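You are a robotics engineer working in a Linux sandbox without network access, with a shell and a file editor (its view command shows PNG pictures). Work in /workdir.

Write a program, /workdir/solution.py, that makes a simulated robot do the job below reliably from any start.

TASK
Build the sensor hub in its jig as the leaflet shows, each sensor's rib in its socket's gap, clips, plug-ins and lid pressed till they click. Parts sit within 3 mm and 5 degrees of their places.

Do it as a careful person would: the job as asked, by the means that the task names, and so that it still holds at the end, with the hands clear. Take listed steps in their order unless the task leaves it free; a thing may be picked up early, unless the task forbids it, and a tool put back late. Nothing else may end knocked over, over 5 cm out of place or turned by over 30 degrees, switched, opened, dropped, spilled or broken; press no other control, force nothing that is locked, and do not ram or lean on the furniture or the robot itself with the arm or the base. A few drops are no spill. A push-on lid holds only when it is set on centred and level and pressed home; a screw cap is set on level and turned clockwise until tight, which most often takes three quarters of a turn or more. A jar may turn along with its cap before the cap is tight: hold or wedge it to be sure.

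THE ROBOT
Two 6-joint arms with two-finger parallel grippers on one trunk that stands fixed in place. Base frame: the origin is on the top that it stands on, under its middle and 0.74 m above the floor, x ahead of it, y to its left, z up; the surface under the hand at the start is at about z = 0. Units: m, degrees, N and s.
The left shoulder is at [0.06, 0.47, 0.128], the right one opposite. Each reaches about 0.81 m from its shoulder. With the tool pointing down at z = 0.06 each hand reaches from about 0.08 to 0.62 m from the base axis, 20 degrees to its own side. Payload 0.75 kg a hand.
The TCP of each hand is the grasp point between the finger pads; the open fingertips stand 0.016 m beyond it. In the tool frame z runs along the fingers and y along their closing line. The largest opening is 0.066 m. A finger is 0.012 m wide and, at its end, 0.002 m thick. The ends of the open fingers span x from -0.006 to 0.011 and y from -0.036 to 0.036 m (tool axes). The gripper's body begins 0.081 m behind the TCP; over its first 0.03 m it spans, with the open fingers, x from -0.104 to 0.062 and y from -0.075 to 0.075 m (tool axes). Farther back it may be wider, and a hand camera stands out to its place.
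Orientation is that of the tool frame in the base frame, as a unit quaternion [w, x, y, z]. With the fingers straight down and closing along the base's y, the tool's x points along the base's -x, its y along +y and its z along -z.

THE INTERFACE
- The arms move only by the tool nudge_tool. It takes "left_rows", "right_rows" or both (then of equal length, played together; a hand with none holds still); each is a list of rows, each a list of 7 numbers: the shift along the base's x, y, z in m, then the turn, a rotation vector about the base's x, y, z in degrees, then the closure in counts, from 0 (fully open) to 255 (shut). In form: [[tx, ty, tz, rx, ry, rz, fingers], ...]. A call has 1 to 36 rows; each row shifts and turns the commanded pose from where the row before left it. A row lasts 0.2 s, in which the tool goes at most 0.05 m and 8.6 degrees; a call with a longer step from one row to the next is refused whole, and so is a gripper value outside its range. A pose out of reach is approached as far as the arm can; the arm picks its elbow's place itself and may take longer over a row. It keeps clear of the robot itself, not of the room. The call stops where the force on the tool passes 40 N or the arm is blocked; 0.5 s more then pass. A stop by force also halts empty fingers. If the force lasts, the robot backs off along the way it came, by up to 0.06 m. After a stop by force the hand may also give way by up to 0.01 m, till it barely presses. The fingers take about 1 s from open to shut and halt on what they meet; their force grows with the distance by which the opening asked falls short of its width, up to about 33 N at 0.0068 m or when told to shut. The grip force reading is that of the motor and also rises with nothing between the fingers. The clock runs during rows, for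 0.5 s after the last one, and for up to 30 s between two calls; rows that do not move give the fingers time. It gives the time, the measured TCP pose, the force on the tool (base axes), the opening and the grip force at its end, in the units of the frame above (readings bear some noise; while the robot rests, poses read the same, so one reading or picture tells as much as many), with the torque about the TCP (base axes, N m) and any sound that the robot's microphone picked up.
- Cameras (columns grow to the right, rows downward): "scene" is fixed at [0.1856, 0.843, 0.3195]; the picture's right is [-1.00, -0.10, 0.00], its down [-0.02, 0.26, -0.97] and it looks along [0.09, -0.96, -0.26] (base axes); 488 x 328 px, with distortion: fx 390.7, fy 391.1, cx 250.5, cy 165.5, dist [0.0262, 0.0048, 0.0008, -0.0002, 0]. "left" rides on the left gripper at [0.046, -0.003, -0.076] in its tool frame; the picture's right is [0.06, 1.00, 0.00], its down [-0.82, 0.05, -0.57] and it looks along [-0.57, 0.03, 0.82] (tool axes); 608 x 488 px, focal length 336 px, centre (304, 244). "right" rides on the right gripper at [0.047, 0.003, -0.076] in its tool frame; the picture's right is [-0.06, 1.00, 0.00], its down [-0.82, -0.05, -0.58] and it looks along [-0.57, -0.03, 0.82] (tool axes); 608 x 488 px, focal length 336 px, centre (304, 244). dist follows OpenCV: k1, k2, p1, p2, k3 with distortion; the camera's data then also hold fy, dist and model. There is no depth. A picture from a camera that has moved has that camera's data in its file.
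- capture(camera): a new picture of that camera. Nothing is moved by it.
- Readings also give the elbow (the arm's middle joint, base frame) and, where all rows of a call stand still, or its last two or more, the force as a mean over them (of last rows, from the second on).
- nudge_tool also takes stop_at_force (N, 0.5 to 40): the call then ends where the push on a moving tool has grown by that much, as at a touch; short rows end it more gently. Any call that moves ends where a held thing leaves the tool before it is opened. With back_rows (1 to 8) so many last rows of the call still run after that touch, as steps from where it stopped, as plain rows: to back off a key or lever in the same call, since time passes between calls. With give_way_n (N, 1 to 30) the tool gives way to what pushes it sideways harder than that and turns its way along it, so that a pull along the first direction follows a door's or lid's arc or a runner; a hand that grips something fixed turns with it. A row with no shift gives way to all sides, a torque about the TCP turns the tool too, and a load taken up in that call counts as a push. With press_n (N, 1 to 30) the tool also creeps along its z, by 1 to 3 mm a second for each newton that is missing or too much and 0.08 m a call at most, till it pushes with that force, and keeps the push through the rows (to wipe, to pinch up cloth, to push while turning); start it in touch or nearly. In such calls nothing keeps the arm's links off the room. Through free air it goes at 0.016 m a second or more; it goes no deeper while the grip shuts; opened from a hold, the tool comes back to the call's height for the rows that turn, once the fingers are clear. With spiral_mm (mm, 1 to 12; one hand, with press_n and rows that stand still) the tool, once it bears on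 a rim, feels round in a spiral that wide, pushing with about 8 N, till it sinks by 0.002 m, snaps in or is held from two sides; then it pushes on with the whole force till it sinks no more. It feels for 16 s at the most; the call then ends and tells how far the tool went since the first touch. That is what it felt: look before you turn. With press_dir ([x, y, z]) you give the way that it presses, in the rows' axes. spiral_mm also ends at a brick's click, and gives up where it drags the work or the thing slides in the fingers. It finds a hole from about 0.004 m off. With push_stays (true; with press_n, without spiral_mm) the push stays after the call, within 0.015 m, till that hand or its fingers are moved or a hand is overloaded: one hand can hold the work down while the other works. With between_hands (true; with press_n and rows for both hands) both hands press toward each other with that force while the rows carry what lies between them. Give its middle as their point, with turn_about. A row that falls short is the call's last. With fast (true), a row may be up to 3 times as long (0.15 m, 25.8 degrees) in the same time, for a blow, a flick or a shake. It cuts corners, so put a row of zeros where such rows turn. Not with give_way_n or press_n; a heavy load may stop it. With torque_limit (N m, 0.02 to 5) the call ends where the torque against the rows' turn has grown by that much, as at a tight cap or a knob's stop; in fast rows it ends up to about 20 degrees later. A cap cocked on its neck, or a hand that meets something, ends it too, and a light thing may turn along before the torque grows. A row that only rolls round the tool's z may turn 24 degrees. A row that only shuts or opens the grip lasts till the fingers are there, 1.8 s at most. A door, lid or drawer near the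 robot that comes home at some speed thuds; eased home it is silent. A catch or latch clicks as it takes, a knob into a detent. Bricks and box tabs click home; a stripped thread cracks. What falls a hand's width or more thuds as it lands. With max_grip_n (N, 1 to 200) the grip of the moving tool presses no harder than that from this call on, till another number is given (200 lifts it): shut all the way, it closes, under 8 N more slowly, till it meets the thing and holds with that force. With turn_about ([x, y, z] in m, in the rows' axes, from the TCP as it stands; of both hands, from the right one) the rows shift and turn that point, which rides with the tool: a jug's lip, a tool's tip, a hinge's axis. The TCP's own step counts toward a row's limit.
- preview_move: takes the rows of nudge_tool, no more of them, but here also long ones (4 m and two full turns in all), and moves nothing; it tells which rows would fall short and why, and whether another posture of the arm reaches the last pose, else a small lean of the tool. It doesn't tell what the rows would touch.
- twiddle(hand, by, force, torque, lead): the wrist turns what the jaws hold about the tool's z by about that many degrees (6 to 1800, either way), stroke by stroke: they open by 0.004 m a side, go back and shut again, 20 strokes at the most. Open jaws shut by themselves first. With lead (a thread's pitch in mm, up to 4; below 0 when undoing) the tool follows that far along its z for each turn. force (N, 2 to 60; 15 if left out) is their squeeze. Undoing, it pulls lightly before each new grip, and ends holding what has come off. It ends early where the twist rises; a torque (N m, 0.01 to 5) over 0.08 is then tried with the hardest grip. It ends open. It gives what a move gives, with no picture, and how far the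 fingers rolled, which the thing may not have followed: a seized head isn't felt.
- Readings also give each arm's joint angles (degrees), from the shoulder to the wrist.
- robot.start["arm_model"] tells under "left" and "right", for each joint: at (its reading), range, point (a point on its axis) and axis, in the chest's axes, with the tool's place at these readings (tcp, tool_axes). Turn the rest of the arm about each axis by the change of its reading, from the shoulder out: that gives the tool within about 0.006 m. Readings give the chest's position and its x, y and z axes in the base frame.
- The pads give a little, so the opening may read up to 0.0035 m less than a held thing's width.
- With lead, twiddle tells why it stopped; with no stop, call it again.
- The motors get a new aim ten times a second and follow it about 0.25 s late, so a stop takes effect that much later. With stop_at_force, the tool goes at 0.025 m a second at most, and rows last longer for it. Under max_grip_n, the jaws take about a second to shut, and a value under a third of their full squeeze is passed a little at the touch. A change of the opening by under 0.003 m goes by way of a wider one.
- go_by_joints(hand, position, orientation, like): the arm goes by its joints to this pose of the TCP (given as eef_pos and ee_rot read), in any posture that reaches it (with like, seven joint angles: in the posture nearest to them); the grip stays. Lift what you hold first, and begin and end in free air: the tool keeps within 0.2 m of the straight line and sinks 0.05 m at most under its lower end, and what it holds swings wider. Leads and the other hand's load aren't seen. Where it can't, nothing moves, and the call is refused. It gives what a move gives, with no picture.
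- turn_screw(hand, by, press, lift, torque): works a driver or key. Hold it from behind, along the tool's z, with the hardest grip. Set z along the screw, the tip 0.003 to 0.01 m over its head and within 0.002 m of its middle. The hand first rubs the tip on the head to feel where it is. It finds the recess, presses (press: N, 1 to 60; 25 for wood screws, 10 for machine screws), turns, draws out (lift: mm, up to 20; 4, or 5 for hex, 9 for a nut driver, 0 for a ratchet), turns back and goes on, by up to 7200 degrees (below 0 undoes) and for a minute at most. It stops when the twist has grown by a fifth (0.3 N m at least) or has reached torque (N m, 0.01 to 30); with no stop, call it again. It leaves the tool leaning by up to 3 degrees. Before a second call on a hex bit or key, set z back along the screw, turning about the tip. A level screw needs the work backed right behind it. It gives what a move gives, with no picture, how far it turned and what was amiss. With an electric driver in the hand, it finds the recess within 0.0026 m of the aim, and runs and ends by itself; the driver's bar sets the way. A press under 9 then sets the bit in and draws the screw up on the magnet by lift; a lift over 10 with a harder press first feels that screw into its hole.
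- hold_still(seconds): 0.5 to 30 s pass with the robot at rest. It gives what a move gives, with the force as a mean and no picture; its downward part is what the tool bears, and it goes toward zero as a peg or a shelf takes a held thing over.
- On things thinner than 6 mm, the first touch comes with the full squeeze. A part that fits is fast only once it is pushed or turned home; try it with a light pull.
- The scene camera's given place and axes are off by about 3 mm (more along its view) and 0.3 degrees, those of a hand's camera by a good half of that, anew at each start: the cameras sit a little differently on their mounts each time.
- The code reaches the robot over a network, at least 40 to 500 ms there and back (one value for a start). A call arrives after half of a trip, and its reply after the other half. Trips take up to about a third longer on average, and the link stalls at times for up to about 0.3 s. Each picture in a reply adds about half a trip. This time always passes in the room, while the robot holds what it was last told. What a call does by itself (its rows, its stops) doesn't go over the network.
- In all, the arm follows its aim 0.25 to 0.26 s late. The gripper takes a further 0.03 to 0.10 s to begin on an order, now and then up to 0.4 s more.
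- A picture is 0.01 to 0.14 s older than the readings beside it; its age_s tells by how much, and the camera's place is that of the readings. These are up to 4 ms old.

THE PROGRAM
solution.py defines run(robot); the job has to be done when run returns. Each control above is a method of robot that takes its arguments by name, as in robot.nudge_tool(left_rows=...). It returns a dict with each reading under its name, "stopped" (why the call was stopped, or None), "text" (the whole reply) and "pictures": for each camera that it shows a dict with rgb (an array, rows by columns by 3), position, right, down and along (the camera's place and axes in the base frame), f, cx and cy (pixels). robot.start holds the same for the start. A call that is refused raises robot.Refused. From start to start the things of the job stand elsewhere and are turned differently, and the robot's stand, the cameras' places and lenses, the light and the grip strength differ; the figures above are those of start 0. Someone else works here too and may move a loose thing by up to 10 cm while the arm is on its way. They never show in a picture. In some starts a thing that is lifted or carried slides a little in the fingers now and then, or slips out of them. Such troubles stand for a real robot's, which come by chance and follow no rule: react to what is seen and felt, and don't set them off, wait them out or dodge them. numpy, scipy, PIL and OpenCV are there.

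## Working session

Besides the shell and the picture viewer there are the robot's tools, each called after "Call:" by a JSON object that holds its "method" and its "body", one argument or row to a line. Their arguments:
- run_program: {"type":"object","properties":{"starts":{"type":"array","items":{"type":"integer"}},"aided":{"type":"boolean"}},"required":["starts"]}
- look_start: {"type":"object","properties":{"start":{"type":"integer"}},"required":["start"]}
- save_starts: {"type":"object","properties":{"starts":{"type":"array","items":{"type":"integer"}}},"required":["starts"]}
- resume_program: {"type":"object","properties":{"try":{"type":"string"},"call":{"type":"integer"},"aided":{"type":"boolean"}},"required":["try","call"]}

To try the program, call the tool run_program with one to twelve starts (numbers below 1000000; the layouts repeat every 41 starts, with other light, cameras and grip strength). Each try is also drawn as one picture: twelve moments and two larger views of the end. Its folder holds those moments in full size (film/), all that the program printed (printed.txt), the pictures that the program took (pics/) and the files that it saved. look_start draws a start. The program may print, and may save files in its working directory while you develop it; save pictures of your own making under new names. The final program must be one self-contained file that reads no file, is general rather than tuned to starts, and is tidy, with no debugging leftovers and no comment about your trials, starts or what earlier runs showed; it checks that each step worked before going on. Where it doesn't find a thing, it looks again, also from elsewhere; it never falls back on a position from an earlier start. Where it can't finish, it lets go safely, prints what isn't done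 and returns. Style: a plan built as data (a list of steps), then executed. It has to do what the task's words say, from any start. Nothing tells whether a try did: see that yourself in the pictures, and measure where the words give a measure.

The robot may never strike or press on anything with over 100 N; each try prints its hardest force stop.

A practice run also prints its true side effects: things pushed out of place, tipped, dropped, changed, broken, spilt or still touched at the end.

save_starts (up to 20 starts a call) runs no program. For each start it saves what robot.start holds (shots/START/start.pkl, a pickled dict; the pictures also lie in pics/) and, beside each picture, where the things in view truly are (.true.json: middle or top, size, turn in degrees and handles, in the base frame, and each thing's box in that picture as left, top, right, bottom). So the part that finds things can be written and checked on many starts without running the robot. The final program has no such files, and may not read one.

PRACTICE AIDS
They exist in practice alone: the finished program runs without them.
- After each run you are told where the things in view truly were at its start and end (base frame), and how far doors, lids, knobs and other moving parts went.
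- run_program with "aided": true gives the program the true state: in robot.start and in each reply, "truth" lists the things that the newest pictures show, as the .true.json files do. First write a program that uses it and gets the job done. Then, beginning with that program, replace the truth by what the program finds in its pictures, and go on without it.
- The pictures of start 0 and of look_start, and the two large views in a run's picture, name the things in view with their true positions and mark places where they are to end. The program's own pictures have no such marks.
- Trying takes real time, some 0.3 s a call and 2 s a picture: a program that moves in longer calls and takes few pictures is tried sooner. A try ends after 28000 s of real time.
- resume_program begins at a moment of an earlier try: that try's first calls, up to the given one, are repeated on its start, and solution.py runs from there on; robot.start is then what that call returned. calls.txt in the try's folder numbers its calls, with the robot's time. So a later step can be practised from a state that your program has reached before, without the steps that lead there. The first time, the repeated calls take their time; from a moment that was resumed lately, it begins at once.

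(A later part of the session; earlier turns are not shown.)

View /workdir/v/a.png

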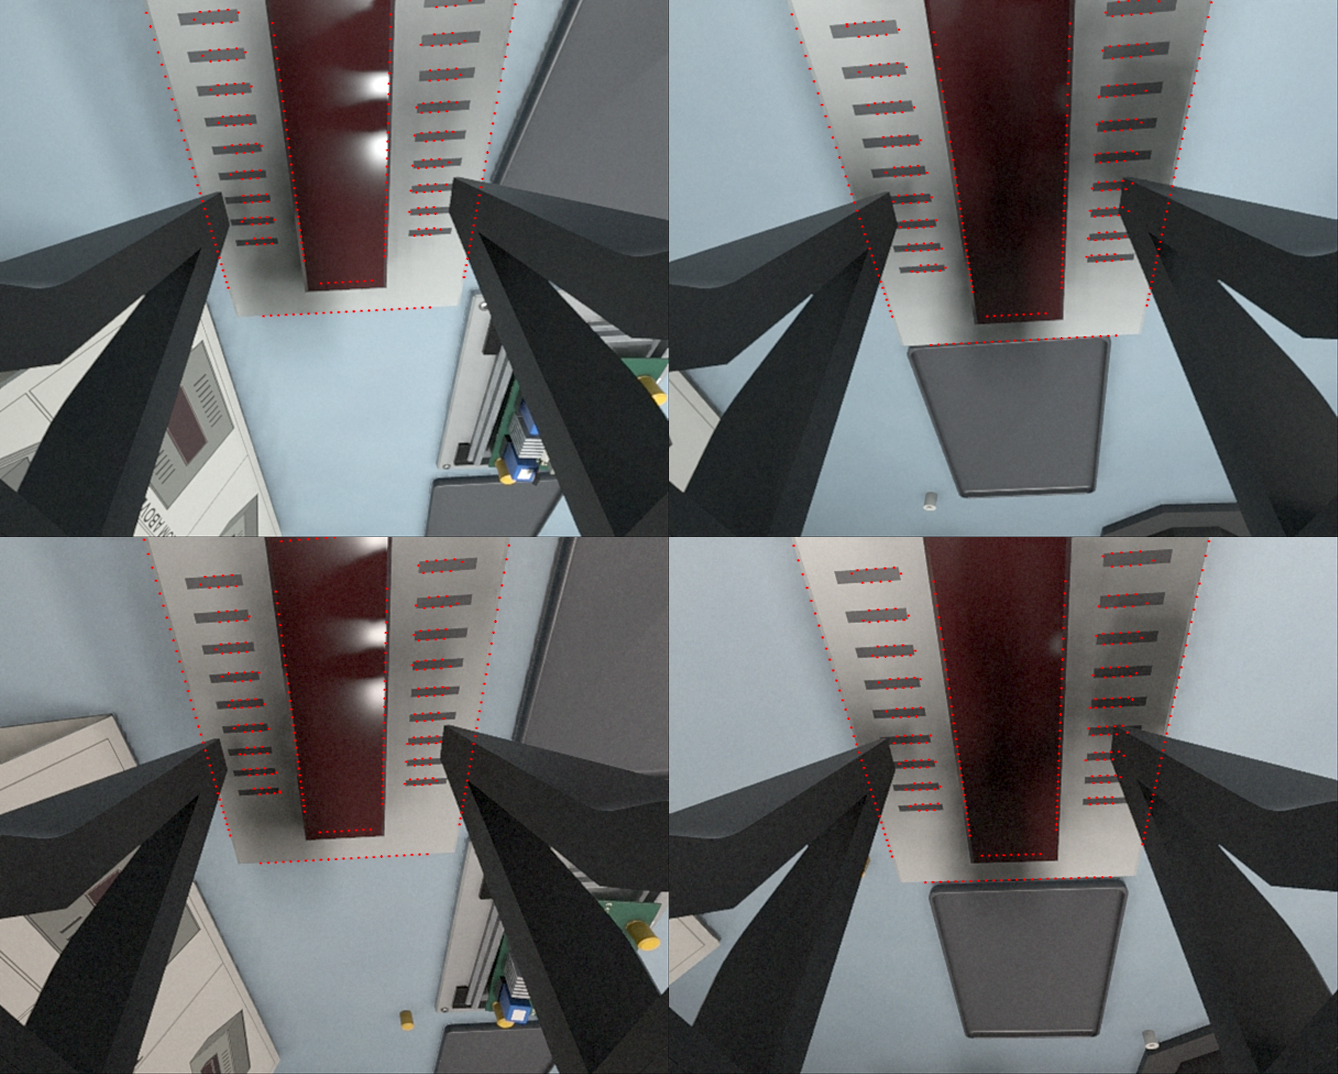

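```bash
cd /workdir && ls && wc -l src/*.py && ls runs | tail -20
```

```text
dev
pics
runs
shots
solution.py
src
start0
v
  126 src/00_head.py
  139 src/10_solids.py
  144 src/20_models.py
  208 src/30_view.py
  241 src/40_arm.py
   37 src/50_bench.py
   84 src/55_calibrate.py
  214 src/60_find.py
  139 src/65_grasps.py
  167 src/70_cell.py
  208 src/80_skills.py
   38 src/90_plan.py
 1745 total
007_start3
007_start43
008_start19
008_start27
008_start29
008_start35
008_start38
008_start41
008_start5
008_start9
009_start50
009_start9
010_start19
010_start35
010_start38
011_start50
011_start9
012_start50
012_start9
013_start9
```

```bash
cd /workdir && cat src/00_head.py src/10_solids.py src/20_models.py
```

```text
"""Builds the sensor hub in its jig.

The leaflet's steps are held in PLAN.  Every part is found in the hand cameras' pictures by
fitting a solid model to its edges, is carried by whichever arm and grasp suit both its present
and its final pose (by way of a free spot on the bench where none does), is lined up by eye,
pushed home and checked before the next step begins.
"""
import functools
import itertools
import re
from collections import namedtuple

import cv2
import numpy as np
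from scipy.spatial.distance import cdist
from scipy.spatial.transform import Rotation

cv2.setNumThreads(1)

MM = 1e-3
DEG = np.pi / 180
UP = np.array([0.0, 0.0, 1.0])
DOWNWARD = np.diag([-1.0, 1.0, -1.0])
from devlog import trace, trace_move, trace_view, trace_fit, trace_preview, checkpoint, restore  #dev


# ---------------------------------------------------------------------------- geometry

def rot_x(a):
    c, s = np.cos(a), np.sin(a)
    return np.array([[1.0, 0, 0], [0, c, -s], [0, s, c]])


def rot_y(a):
    c, s = np.cos(a), np.sin(a)
    return np.array([[c, 0, s], [0, 1.0, 0], [-s, 0, c]])


def rot_z(a):
    c, s = np.cos(a), np.sin(a)
    return np.array([[c, -s, 0], [s, c, 0], [0, 0, 1.0]])


def from_rotvec(v):
    return cv2.Rodrigues(np.asarray(v, float))[0]


def to_rotvec(R):
    return Rotation.from_matrix(R).as_rotvec()


def frame(p=(0, 0, 0), R=None):
    T = np.eye(4)
    T[:3, 3] = p
    if R is not None:
        T[:3, :3] = R
    return T


def inverse(T):
    return frame(-T[:3, :3].T @ T[:3, 3], T[:3, :3].T)


def carry(T, points):
    return np.asarray(points) @ T[:3, :3].T + T[:3, 3]


def shifted(T, by):
    return frame(T[:3, 3] + by, T[:3, :3])


def raised(T, by):
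    return shifted(T, by * UP)


def nudged(T, twist):
    """T shifted by twist[:3] and turned about its own origin by twist[3:], both in outer axes."""
    return frame(T[:3, 3] + twist[:3], from_rotvec(twist[3:]) @ T[:3, :3])


def turned(T, angle, about=None):
    """T turned about the upright through a point, by default its own origin."""
    about = T[:3, 3] if about is None else about
    return frame(about, rot_z(angle)) @ frame(-about) @ T


def twist_between(A, B):
    """The twist that nudges A onto B."""
    return np.r_[B[:3, 3] - A[:3, 3], to_rotvec(B[:3, :3] @ A[:3, :3].T)]


def angle_between(A, B):
    return np.arccos(np.clip(((A[:3, :3] * B[:3, :3]).sum() - 1) / 2, -1, 1))


def lever(r):
    """The matrix that turns a twist about a point into the same twist about that point plus r."""
    M = np.eye(6)
    M[:3, 3:] = np.cross(r, np.eye(3))
    return M


def norm(v):
    return np.linalg.norm(v, axis=-1)


def unit(v):
    v = np.asarray(v, float)
    return v / np.maximum(norm(v), 1e-12)[..., None]


def wrap(a):
    return (a + np.pi) % (2 * np.pi) - np.pi


def heading(v):
    return np.arctan2(v[1], v[0])


def tilt_of(T):
    return np.arccos(np.clip(T[2, 2], -1, 1))


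def spread(xy, z, tilt, yaw):
    """Standard deviations of a twist, given in mm and degrees."""
    return np.array([xy * MM, xy * MM, z * MM, tilt * DEG, tilt * DEG, yaw * DEG])
# ---------------------------------------------------------------------------- solid models

PAINT = {
    'bench': (0.60, 0.71, 0.80), 'white': (0.92, 0.92, 0.90), 'black': (0.14, 0.14, 0.15),
    'alloy': (0.80, 0.80, 0.80), 'grey': (0.62, 0.63, 0.64), 'brass': (0.62, 0.50, 0.22),
    'pcb': (0.16, 0.36, 0.25), 'gold': (0.85, 0.75, 0.42), 'beige': (0.78, 0.74, 0.64),
    'green': (0.22, 0.58, 0.30), 'blue': (0.18, 0.33, 0.68), 'yellow': (0.92, 0.70, 0.15),
    'red': (0.78, 0.17, 0.15), 'maroon': (0.32, 0.10, 0.13), 'brown': (0.42, 0.27, 0.18),
    'lid': (0.78, 0.79, 0.78), 'dark': (0.30, 0.30, 0.31), 'floor': (0.53, 0.54, 0.55),
    'tray': (0.33, 0.33, 0.35),
}

Solid = namedtuple('Solid', 'corners normals offsets edges paint')


def prism(low, high, z0, z1, paint, rounded=False):
    """A convex solid between two anticlockwise outlines, all in mm.

    An edge is (corner, corner, face, face, whether it shows only on the outline).
    """
    n = len(low)
    corners = np.r_[np.c_[low, np.full(n, z0)], np.c_[high, np.full(n, z1)]] * MM
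    sides = unit(np.cross(np.roll(corners[:n], -1, 0) - corners[:n], corners[n:] - corners[:n]))
    normals = np.r_[sides, [-UP, UP]]
    offsets = np.r_[(sides * corners[:n]).sum(1), -z0 * MM, z1 * MM]
    edges = []
    for i in range(n):
        j = (i + 1) % n
        edges += [(i, j, i, n, 0), (n + i, n + j, i, n + 1, 0), (j, n + j, i, j, rounded)]
    return Solid(corners, normals, offsets, np.array(edges, int), paint)


def box(xs, ys, zs, paint):
    (x0, x1), (y0, y1) = sorted(xs), sorted(ys)
    outline = [(x0, y0), (x1, y0), (x1, y1), (x0, y1)]
    return prism(outline, outline, *zs, paint)


def slab(centre, size, zs, paint):
    (x, y), (a, b) = centre, np.array(size) / 2
    return box((x - a, x + a), (y - b, y + b), zs, paint)


def disc(centre, radius, zs, paint, top_radius=None, sides=16):
    a = np.arange(sides) * 2 * np.pi / sides
    ring = np.c_[np.cos(a), np.sin(a)] * (1 + (np.pi / sides) ** 2 / 3)
    return prism(centre + radius * ring, centre + (top_radius or radius) * ring, *zs, paint, True)


def walls(centre, size, thick, zs, paint, gap=None):
    """Four walls round a rectangle; the front one may have a gap between two x offsets."""
    (x, y), (a, b) = centre, np.array(size) / 2
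    front = [(-a, gap[0]), (gap[1], a)] if gap else [(-a, a)]
    return ([box((x + u, x + v), (y - b, y - b + thick), zs, paint) for u, v in front]
            + [box((x - a, x + a), (y + b - thick, y + b), zs, paint)]
            + [box((x + s * a, x + s * (a - thick)), (y - b + thick, y + b - thick), zs, paint) for s in (-1, 1)])


def placed(solids, T):
    out = []
    for s in solids:
        normals = s.normals @ T[:3, :3].T
        out.append(s._replace(corners=carry(T, s.corners), normals=normals, offsets=s.offsets + normals @ T[:3, 3]))
    return out


Outline = namedtuple('Outline', 'points tangents faces edge along')


class Shape:
    """A union of convex solids that can be ray-traced and tells which of its edges show."""

    def __init__(self, solids, creases=True):
        self.solids, self.creases = solids, creases
        self.offsets = np.concatenate([s.offsets for s in solids])
        self.first = np.cumsum([0] + [len(s.normals) for s in solids])
        self.normals = np.concatenate([s.normals for s in solids] + [[UP]])
        self.paints = np.array([s.paint for s in solids for _ in s.normals] + ['bench'])
        self.colours = np.log([PAINT[p] for p in self.paints])
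        self.ends = np.concatenate([s.corners[s.edges[:, :2]] for s in solids])
        self.sides = np.concatenate([s.edges[:, 2:4] + k for s, k in zip(solids, self.first)])
        self.rounded = np.concatenate([s.edges[:, 4] for s in solids]) > 0
        self.middles = np.array([s.corners.mean(0) for s in solids])
        self.radii = np.array([norm(s.corners - m).max() for s, m in zip(solids, self.middles)])
        self.corners = np.concatenate([s.corners for s in solids])
        self.low, self.high = self.corners.min(0), self.corners.max(0)
        self.middle = (self.low + self.high) / 2
        self.radius = norm(self.corners - self.middle).max()
        self.probes = self.along_edges(np.arange(len(self.ends)), norm(self.ends[:, 1] - self.ends[:, 0]), 80)[0]

    def along_edges(self, edges, lengths, count):
        """That many points spread evenly over these edges: the points, their edges and how far along they lie."""
        total = np.cumsum(lengths)
        marks = (np.arange(count) + 0.5) * lengths.sum() / max(count, 1)
        k = np.searchsorted(total, marks)
        along = 0.1 + 0.8 * (total[k] - marks) / lengths[k]
        a, b = self.ends[edges[k], 0], self.ends[edges[k], 1]
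        return a + along[:, None] * (b - a), edges[k], along

    def trace(self, eye, rays):
        """Distance to, and index of, the first face on each unit ray (inf and -1 for none)."""
        depth, face = np.full(len(rays), np.inf), np.full(len(rays), -1)
        to = self.middles - eye
        near = (to @ rays.T) ** 2 >= ((to * to).sum(1) - self.radii ** 2)[:, None]
        for k in np.flatnonzero(near.any(1)):
            s, i = self.solids[k], np.flatnonzero(near[k])
            slope = s.normals @ rays[i].T + 1e-15
            t = (s.offsets - s.normals @ eye)[:, None] / slope
            entries = np.where(slope < 0, t, -np.inf)
            enter = entries.max(0)
            hit = (enter < np.where(slope > 0, t, np.inf).min(0)) & (enter < depth[i]) & (enter > 0)
            depth[i[hit]] = enter[hit]
            face[i[hit]] = entries[:, hit].argmax(0) + self.first[k]
        return depth, face

    def outline(self, eye, pitch, aside):
        """Points on the edges seen from eye, an angle of pitch apart, with the faces either side."""
        a, b = self.ends[:, 0], self.ends[:, 1]
        front = np.einsum('ijk,ik->ij', self.normals[self.sides], eye - a) > 0
        shown = np.flatnonzero(np.where(self.rounded, front[:, 0] ^ front[:, 1], front.any(1)))
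        length = norm(unit(a[shown] - eye) - unit(b[shown] - eye)) / pitch
        points, edge, along = self.along_edges(shown, length, int(length.sum()))
        tangents, rays = unit(b - a)[edge], unit(points - eye)
        across = unit(np.cross(rays, tangents)) * aside
        depth, face = self.trace(eye, np.r_[rays, unit(rays - across), unit(rays + across)])
        n = len(points)
        faces = face[n:].reshape(2, n).T
        alike = ((self.paints[faces[:, 0]] == self.paints[faces[:, 1]])
                 & ((self.normals[faces[:, 0]] * self.normals[faces[:, 1]]).sum(1) > (0.6 if self.creases else -2)))
        keep = (depth[:n] > norm(points - eye) - 0.3 * MM) & ~alike
        return Outline(points[keep], tangents[keep], faces[keep], edge[keep], along[keep])

    def shades(self, up):
        """Log colour of each face under light from above; the last is the background's."""
        return self.colours + np.log(0.68 + 0.32 * np.r_[self.normals[:-1] @ up, 1])[:, None]

    def distance(self, points):
        """About how far outside the shape each point lies."""
        return np.maximum.reduceat(self.normals[:-1] @ points.T - self.offsets[:, None], self.first[:-1]).min(0)
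# ---------------------------------------------------------------------------- the kit
# Sizes in mm.  Each model stands on z = 0, with x along the hub's length and y toward its back.

STUDS = [(-56, -36), (-56, 36), (46, -36), (56, 36)]
RELAY_SOCKETS = [(-30, 32), (30, 32)]
SENSOR_SOCKETS = [(-39, 0), (-13, 0), (13, 0), (39, 0)]
FUSE_SOCKET, BLOCK_SOCKET, HEATSINK = (18, -32), (-20, -32), (0, 32)
CORNERS = list(itertools.product((-1, 1), repeat=2))
LEDGE, FLOOR, SPACER_HEIGHT, BOARD_THICKNESS, TRAY_FLOOR = 12.8, 14.1, 12.8, 1.6, 4.0


def jig_solids():
    """The jig with the hub's base in it."""
    solids = [slab((0, 0), (221, 157.2), (0, 8), 'alloy'), slab((0, 0), (160, 102), (8, FLOOR), 'floor')]
    solids += walls((0, 0), (170, 112), 5, (8, LEDGE), 'grey') + walls((0, 0), (162.6, 104.6), 3.55, (10, 20.4), 'grey')
    for a, b in CORNERS:
        solids += [box((a * 85.1, a * 95.7), (b * 35.4, b * 66.7), (8, 11.45), 'black'),
                   box((a * 60.5, a * 85.1), (b * 56.2, b * 66.7), (8, 11.45), 'black'),
                   disc((a * 103.8, b * 71.85), 4.3, (8, 8.3), 'dark')]
    for stud in STUDS:
        solids += [disc(stud, 2, (FLOOR, 34.3), 'brass', sides=12), disc(stud, 2, (34.3, 38), 'brass', 0.9, 12)]
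    return solids


def board_solids():
    top = BOARD_THICKNESS
    solids = [slab((0, 0), (133.3, 91.8), (0, top), 'pcb'), slab(HEATSINK, (22, 16), (top, 4), 'grey')]
    solids += [slab((x, HEATSINK[1]), (1.9, 16), (4, 23.6), 'grey') for x in np.linspace(-10.05, 10.05, 6)]
    for stud in STUDS:
        solids += [disc(stud, 5.56, (1, top + 0.02), 'gold'), disc(stud, 3.4, (1, top + 0.04), 'dark')]
    solids += walls(FUSE_SOCKET, (20.9, 8), 1.5, (top, 8.1), 'black')
    solids += walls(BLOCK_SOCKET, (30.1, 19.1), 2.3, (top, 7.5), 'green')
    for socket in SENSOR_SOCKETS:
        solids += walls(socket, (25.2, 15.2), 2.3, (top, 5.2), 'beige', (2.25, 6.84))
    for socket in RELAY_SOCKETS:
        solids += walls(socket, (25.1, 20.1), 2.3, (top, 7.5), 'black')
    return solids


def spacer_solids():
    return [disc((0, 0), 6.2, (0, SPACER_HEIGHT), 'white'), disc((0, 0), 2.5, (-0.03, SPACER_HEIGHT + 0.03), 'dark')]


def clip_solids():
    return [disc((0, 0), 6.5, (0, 14), 'yellow'), disc((0, 0), 2.5, (-0.03, 1), 'dark')]


def relay_solids():
    return [slab((0, 0), (20, 15), (0, 24), 'blue'), slab((0, 0), (12.6, 8.5), (23, 24.05), 'white')]


def fuse_solids():
    return ([slab((0, 0), (18.4, 3.7), (6.7, 16.7), 'red'), slab((0, 0), (19, 4.8), (16.7, 19), 'red')]
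            + [slab((x, 0), (5.3, 1.5), (0, 6.7), 'alloy') for x in (-4.7, 4.7)])


def block_solids():
    solids = [slab((0, 0), (25, 14.1), (0, 18), 'green')]
    for x in (-8.7, -2.9, 2.9, 8.7):
        solids += [disc((x, 0), 2, (17, 19.2), 'dark', sides=10), slab((x, -7.05), (3.8, 0.1), (9.8, 15.1), 'black')]
    return solids


def sensor_solids():
    return [slab((0, 0), (20, 10), (0, 12.5), 'white'), box((3.1, 6.2), (-4, -7.65), (0, 9.7), 'white'),
            box((-9.3, -0.45), (-0.3, 0.3), (12.5, 30.3), 'brown'), box((-8.8, -0.8), (-1.5, 1.5), (30.3, 36.5), 'black')]


def lid_solids():
    return ([slab((0, 0), (170, 112), (0, 46), 'lid'), slab((0, 0), (99.7, 31.2), (46, 66), 'maroon')]
            + [slab((k * 10.14, y), (3.1, 13.9), (45, 46.05), 'dark') for k in range(-4, 5) for y in (-35.1, 35.1)])


def tray_solids():
    return (walls((0, 0), (230, 140), 5.5, (0, 7.5), 'black') + walls((0, 0), (225.5, 135.5), 1, (7.5, 10), 'black')
            + [slab((0, 0), (224, 134), (0, TRAY_FLOOR), 'tray')])


def leaflet_solids():
    return [prism([(-212, -96), (212, -96), (212, 96), (-212, 96)], [(-212, 52), (212, 52), (212, 60), (-212, 60)],
                  0, 265, 'lid')]


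def foot_solids():
    """An arm's foot."""
    return [disc((0, 0), 108, (0, 2), 'black'), disc((0, 0), 70, (0, 130), 'black')]


def mast_solids():
    return ([disc((0, 0), 52, (0, 55), 'black'), disc((-5, 0), 48, (55, 120), 'black', 32)]
            + placed([disc((0, 0), 22, (0, 400), 'black')], frame((0, 0, 0.06), rot_y(-0.3))))


# turns: in how many turns about its upright it is the same.  rests: the ways in which it may lie, in degrees about x and y.
Kind = namedtuple('Kind', 'solids count turns rests', defaults=[1, 1, []])
KINDS = {
    'jig': Kind(jig_solids), 'mast': Kind(mast_solids), 'leaflet': Kind(leaflet_solids), 'foot': Kind(foot_solids),
    'tray': Kind(tray_solids, 2, 2), 'board': Kind(board_solids), 'lid': Kind(lid_solids, 1, 2),
    'spacer': Kind(spacer_solids, 4, 12, [(0, 0), (90, 0)]),
    'clip': Kind(clip_solids, 4, 12, [(0, 0), (90, 0), (180, 0)]),
    'relay': Kind(relay_solids, 2, 2, [(0, 0), (90, 0), (0, 90), (180, 0)]),
    'fuse': Kind(fuse_solids, 1, 2, [(88, 0), (120, 0), (60, 0), (25, 0), (0, 0), (0, 90), (180, 0)]),
    'block': Kind(block_solids, 1, 1, [(0, 0), (90, 0), (-90, 0), (0, 90), (0, -90), (180, 0)]),
    'sensor': Kind(sensor_solids, 4, 1, [(0, 0), (90, -10), (-90, 0), (0, 90), (0, -90)]),
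}
SHAPES = {name: Shape(kind.solids(), creases=name != 'tray') for name, kind in KINDS.items()}
SMALL = [name for name, kind in KINDS.items() if kind.rests]

# Each finger is a wedge: rows of z, lowest x, highest x, inner y and outer y (tool axes, y from its pad).
FINGER = np.array([(-35, -19.5, 19.6, 4.7, 20), (16.5, -1.8, 8.1, 0, 1.9)])
FINGERTIP = np.array([3.1, 0, 16.5]) * MM
HAND_BODY = [((-24, 24), (-75, 75), (-105, -55)), ((40, 62), (-10, 10), (-95, -70)), ((-108, -20), (-22, 22), (-140, -85))]
WIDEST = 0.066


def finger_solids(opening):
    def outline(row, side):
        _, x0, x1, y0, y1 = row
        return [(x, side * (y + opening / 2 / MM)) for x, y in [(x0, y0), (x1, y0), (x1, y1), (x0, y1)][::side]]
    return [prism(outline(FINGER[0], side), outline(FINGER[1], side), *FINGER[:, 0], 'black') for side in (-1, 1)]


def knuckle_solids(opening):
    return [box((-22, 25), side * (opening / 2 / MM + np.array([6, 60])), (-66, -40), 'black') for side in (-1, 1)]


def hand_points():
    """Points on the shut hand, how each moves along y with the opening, and the room that each needs."""
    points = []
    for z in (16.5, 14, 11, 7, 2, -4, -11, -19, -28, -40):
        x0, x1, y0, y1 = FINGER[1, 1:] + (FINGER[0, 1:] - FINGER[1, 1:]) * (16.5 - z) / 51.5
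        for x, y in itertools.product(np.linspace(x0, x1, 5), np.linspace(y0, y1, 2 if z > 5 else 3)):
            points += [(x, side * y, z, side / 2, 0.06 * (16.5 - z)) for side in (-1, 1)]
    for x, y, side in itertools.product((-22, 0, 25), (6, 22, 38), (-1, 1)):
        points.append((x, side * y, -42, side / 2, 5))
    for spans in HAND_BODY:
        grid = itertools.product(*(np.linspace(a, b, 2 + (b - a) // 25) for a, b in spans))
        points += [(*point, 0, 8) for point in grid]
    points += [(0, 0, z, 0, 50) for z in (-130, -165, -200)]
    points = np.array(points)
    return points[:, :3] * MM, np.outer(points[:, 3], (0, 1, 0)), points[:, 4] * MM


HAND_POINTS, HAND_SLIDES, HAND_ROOM = hand_points()
```

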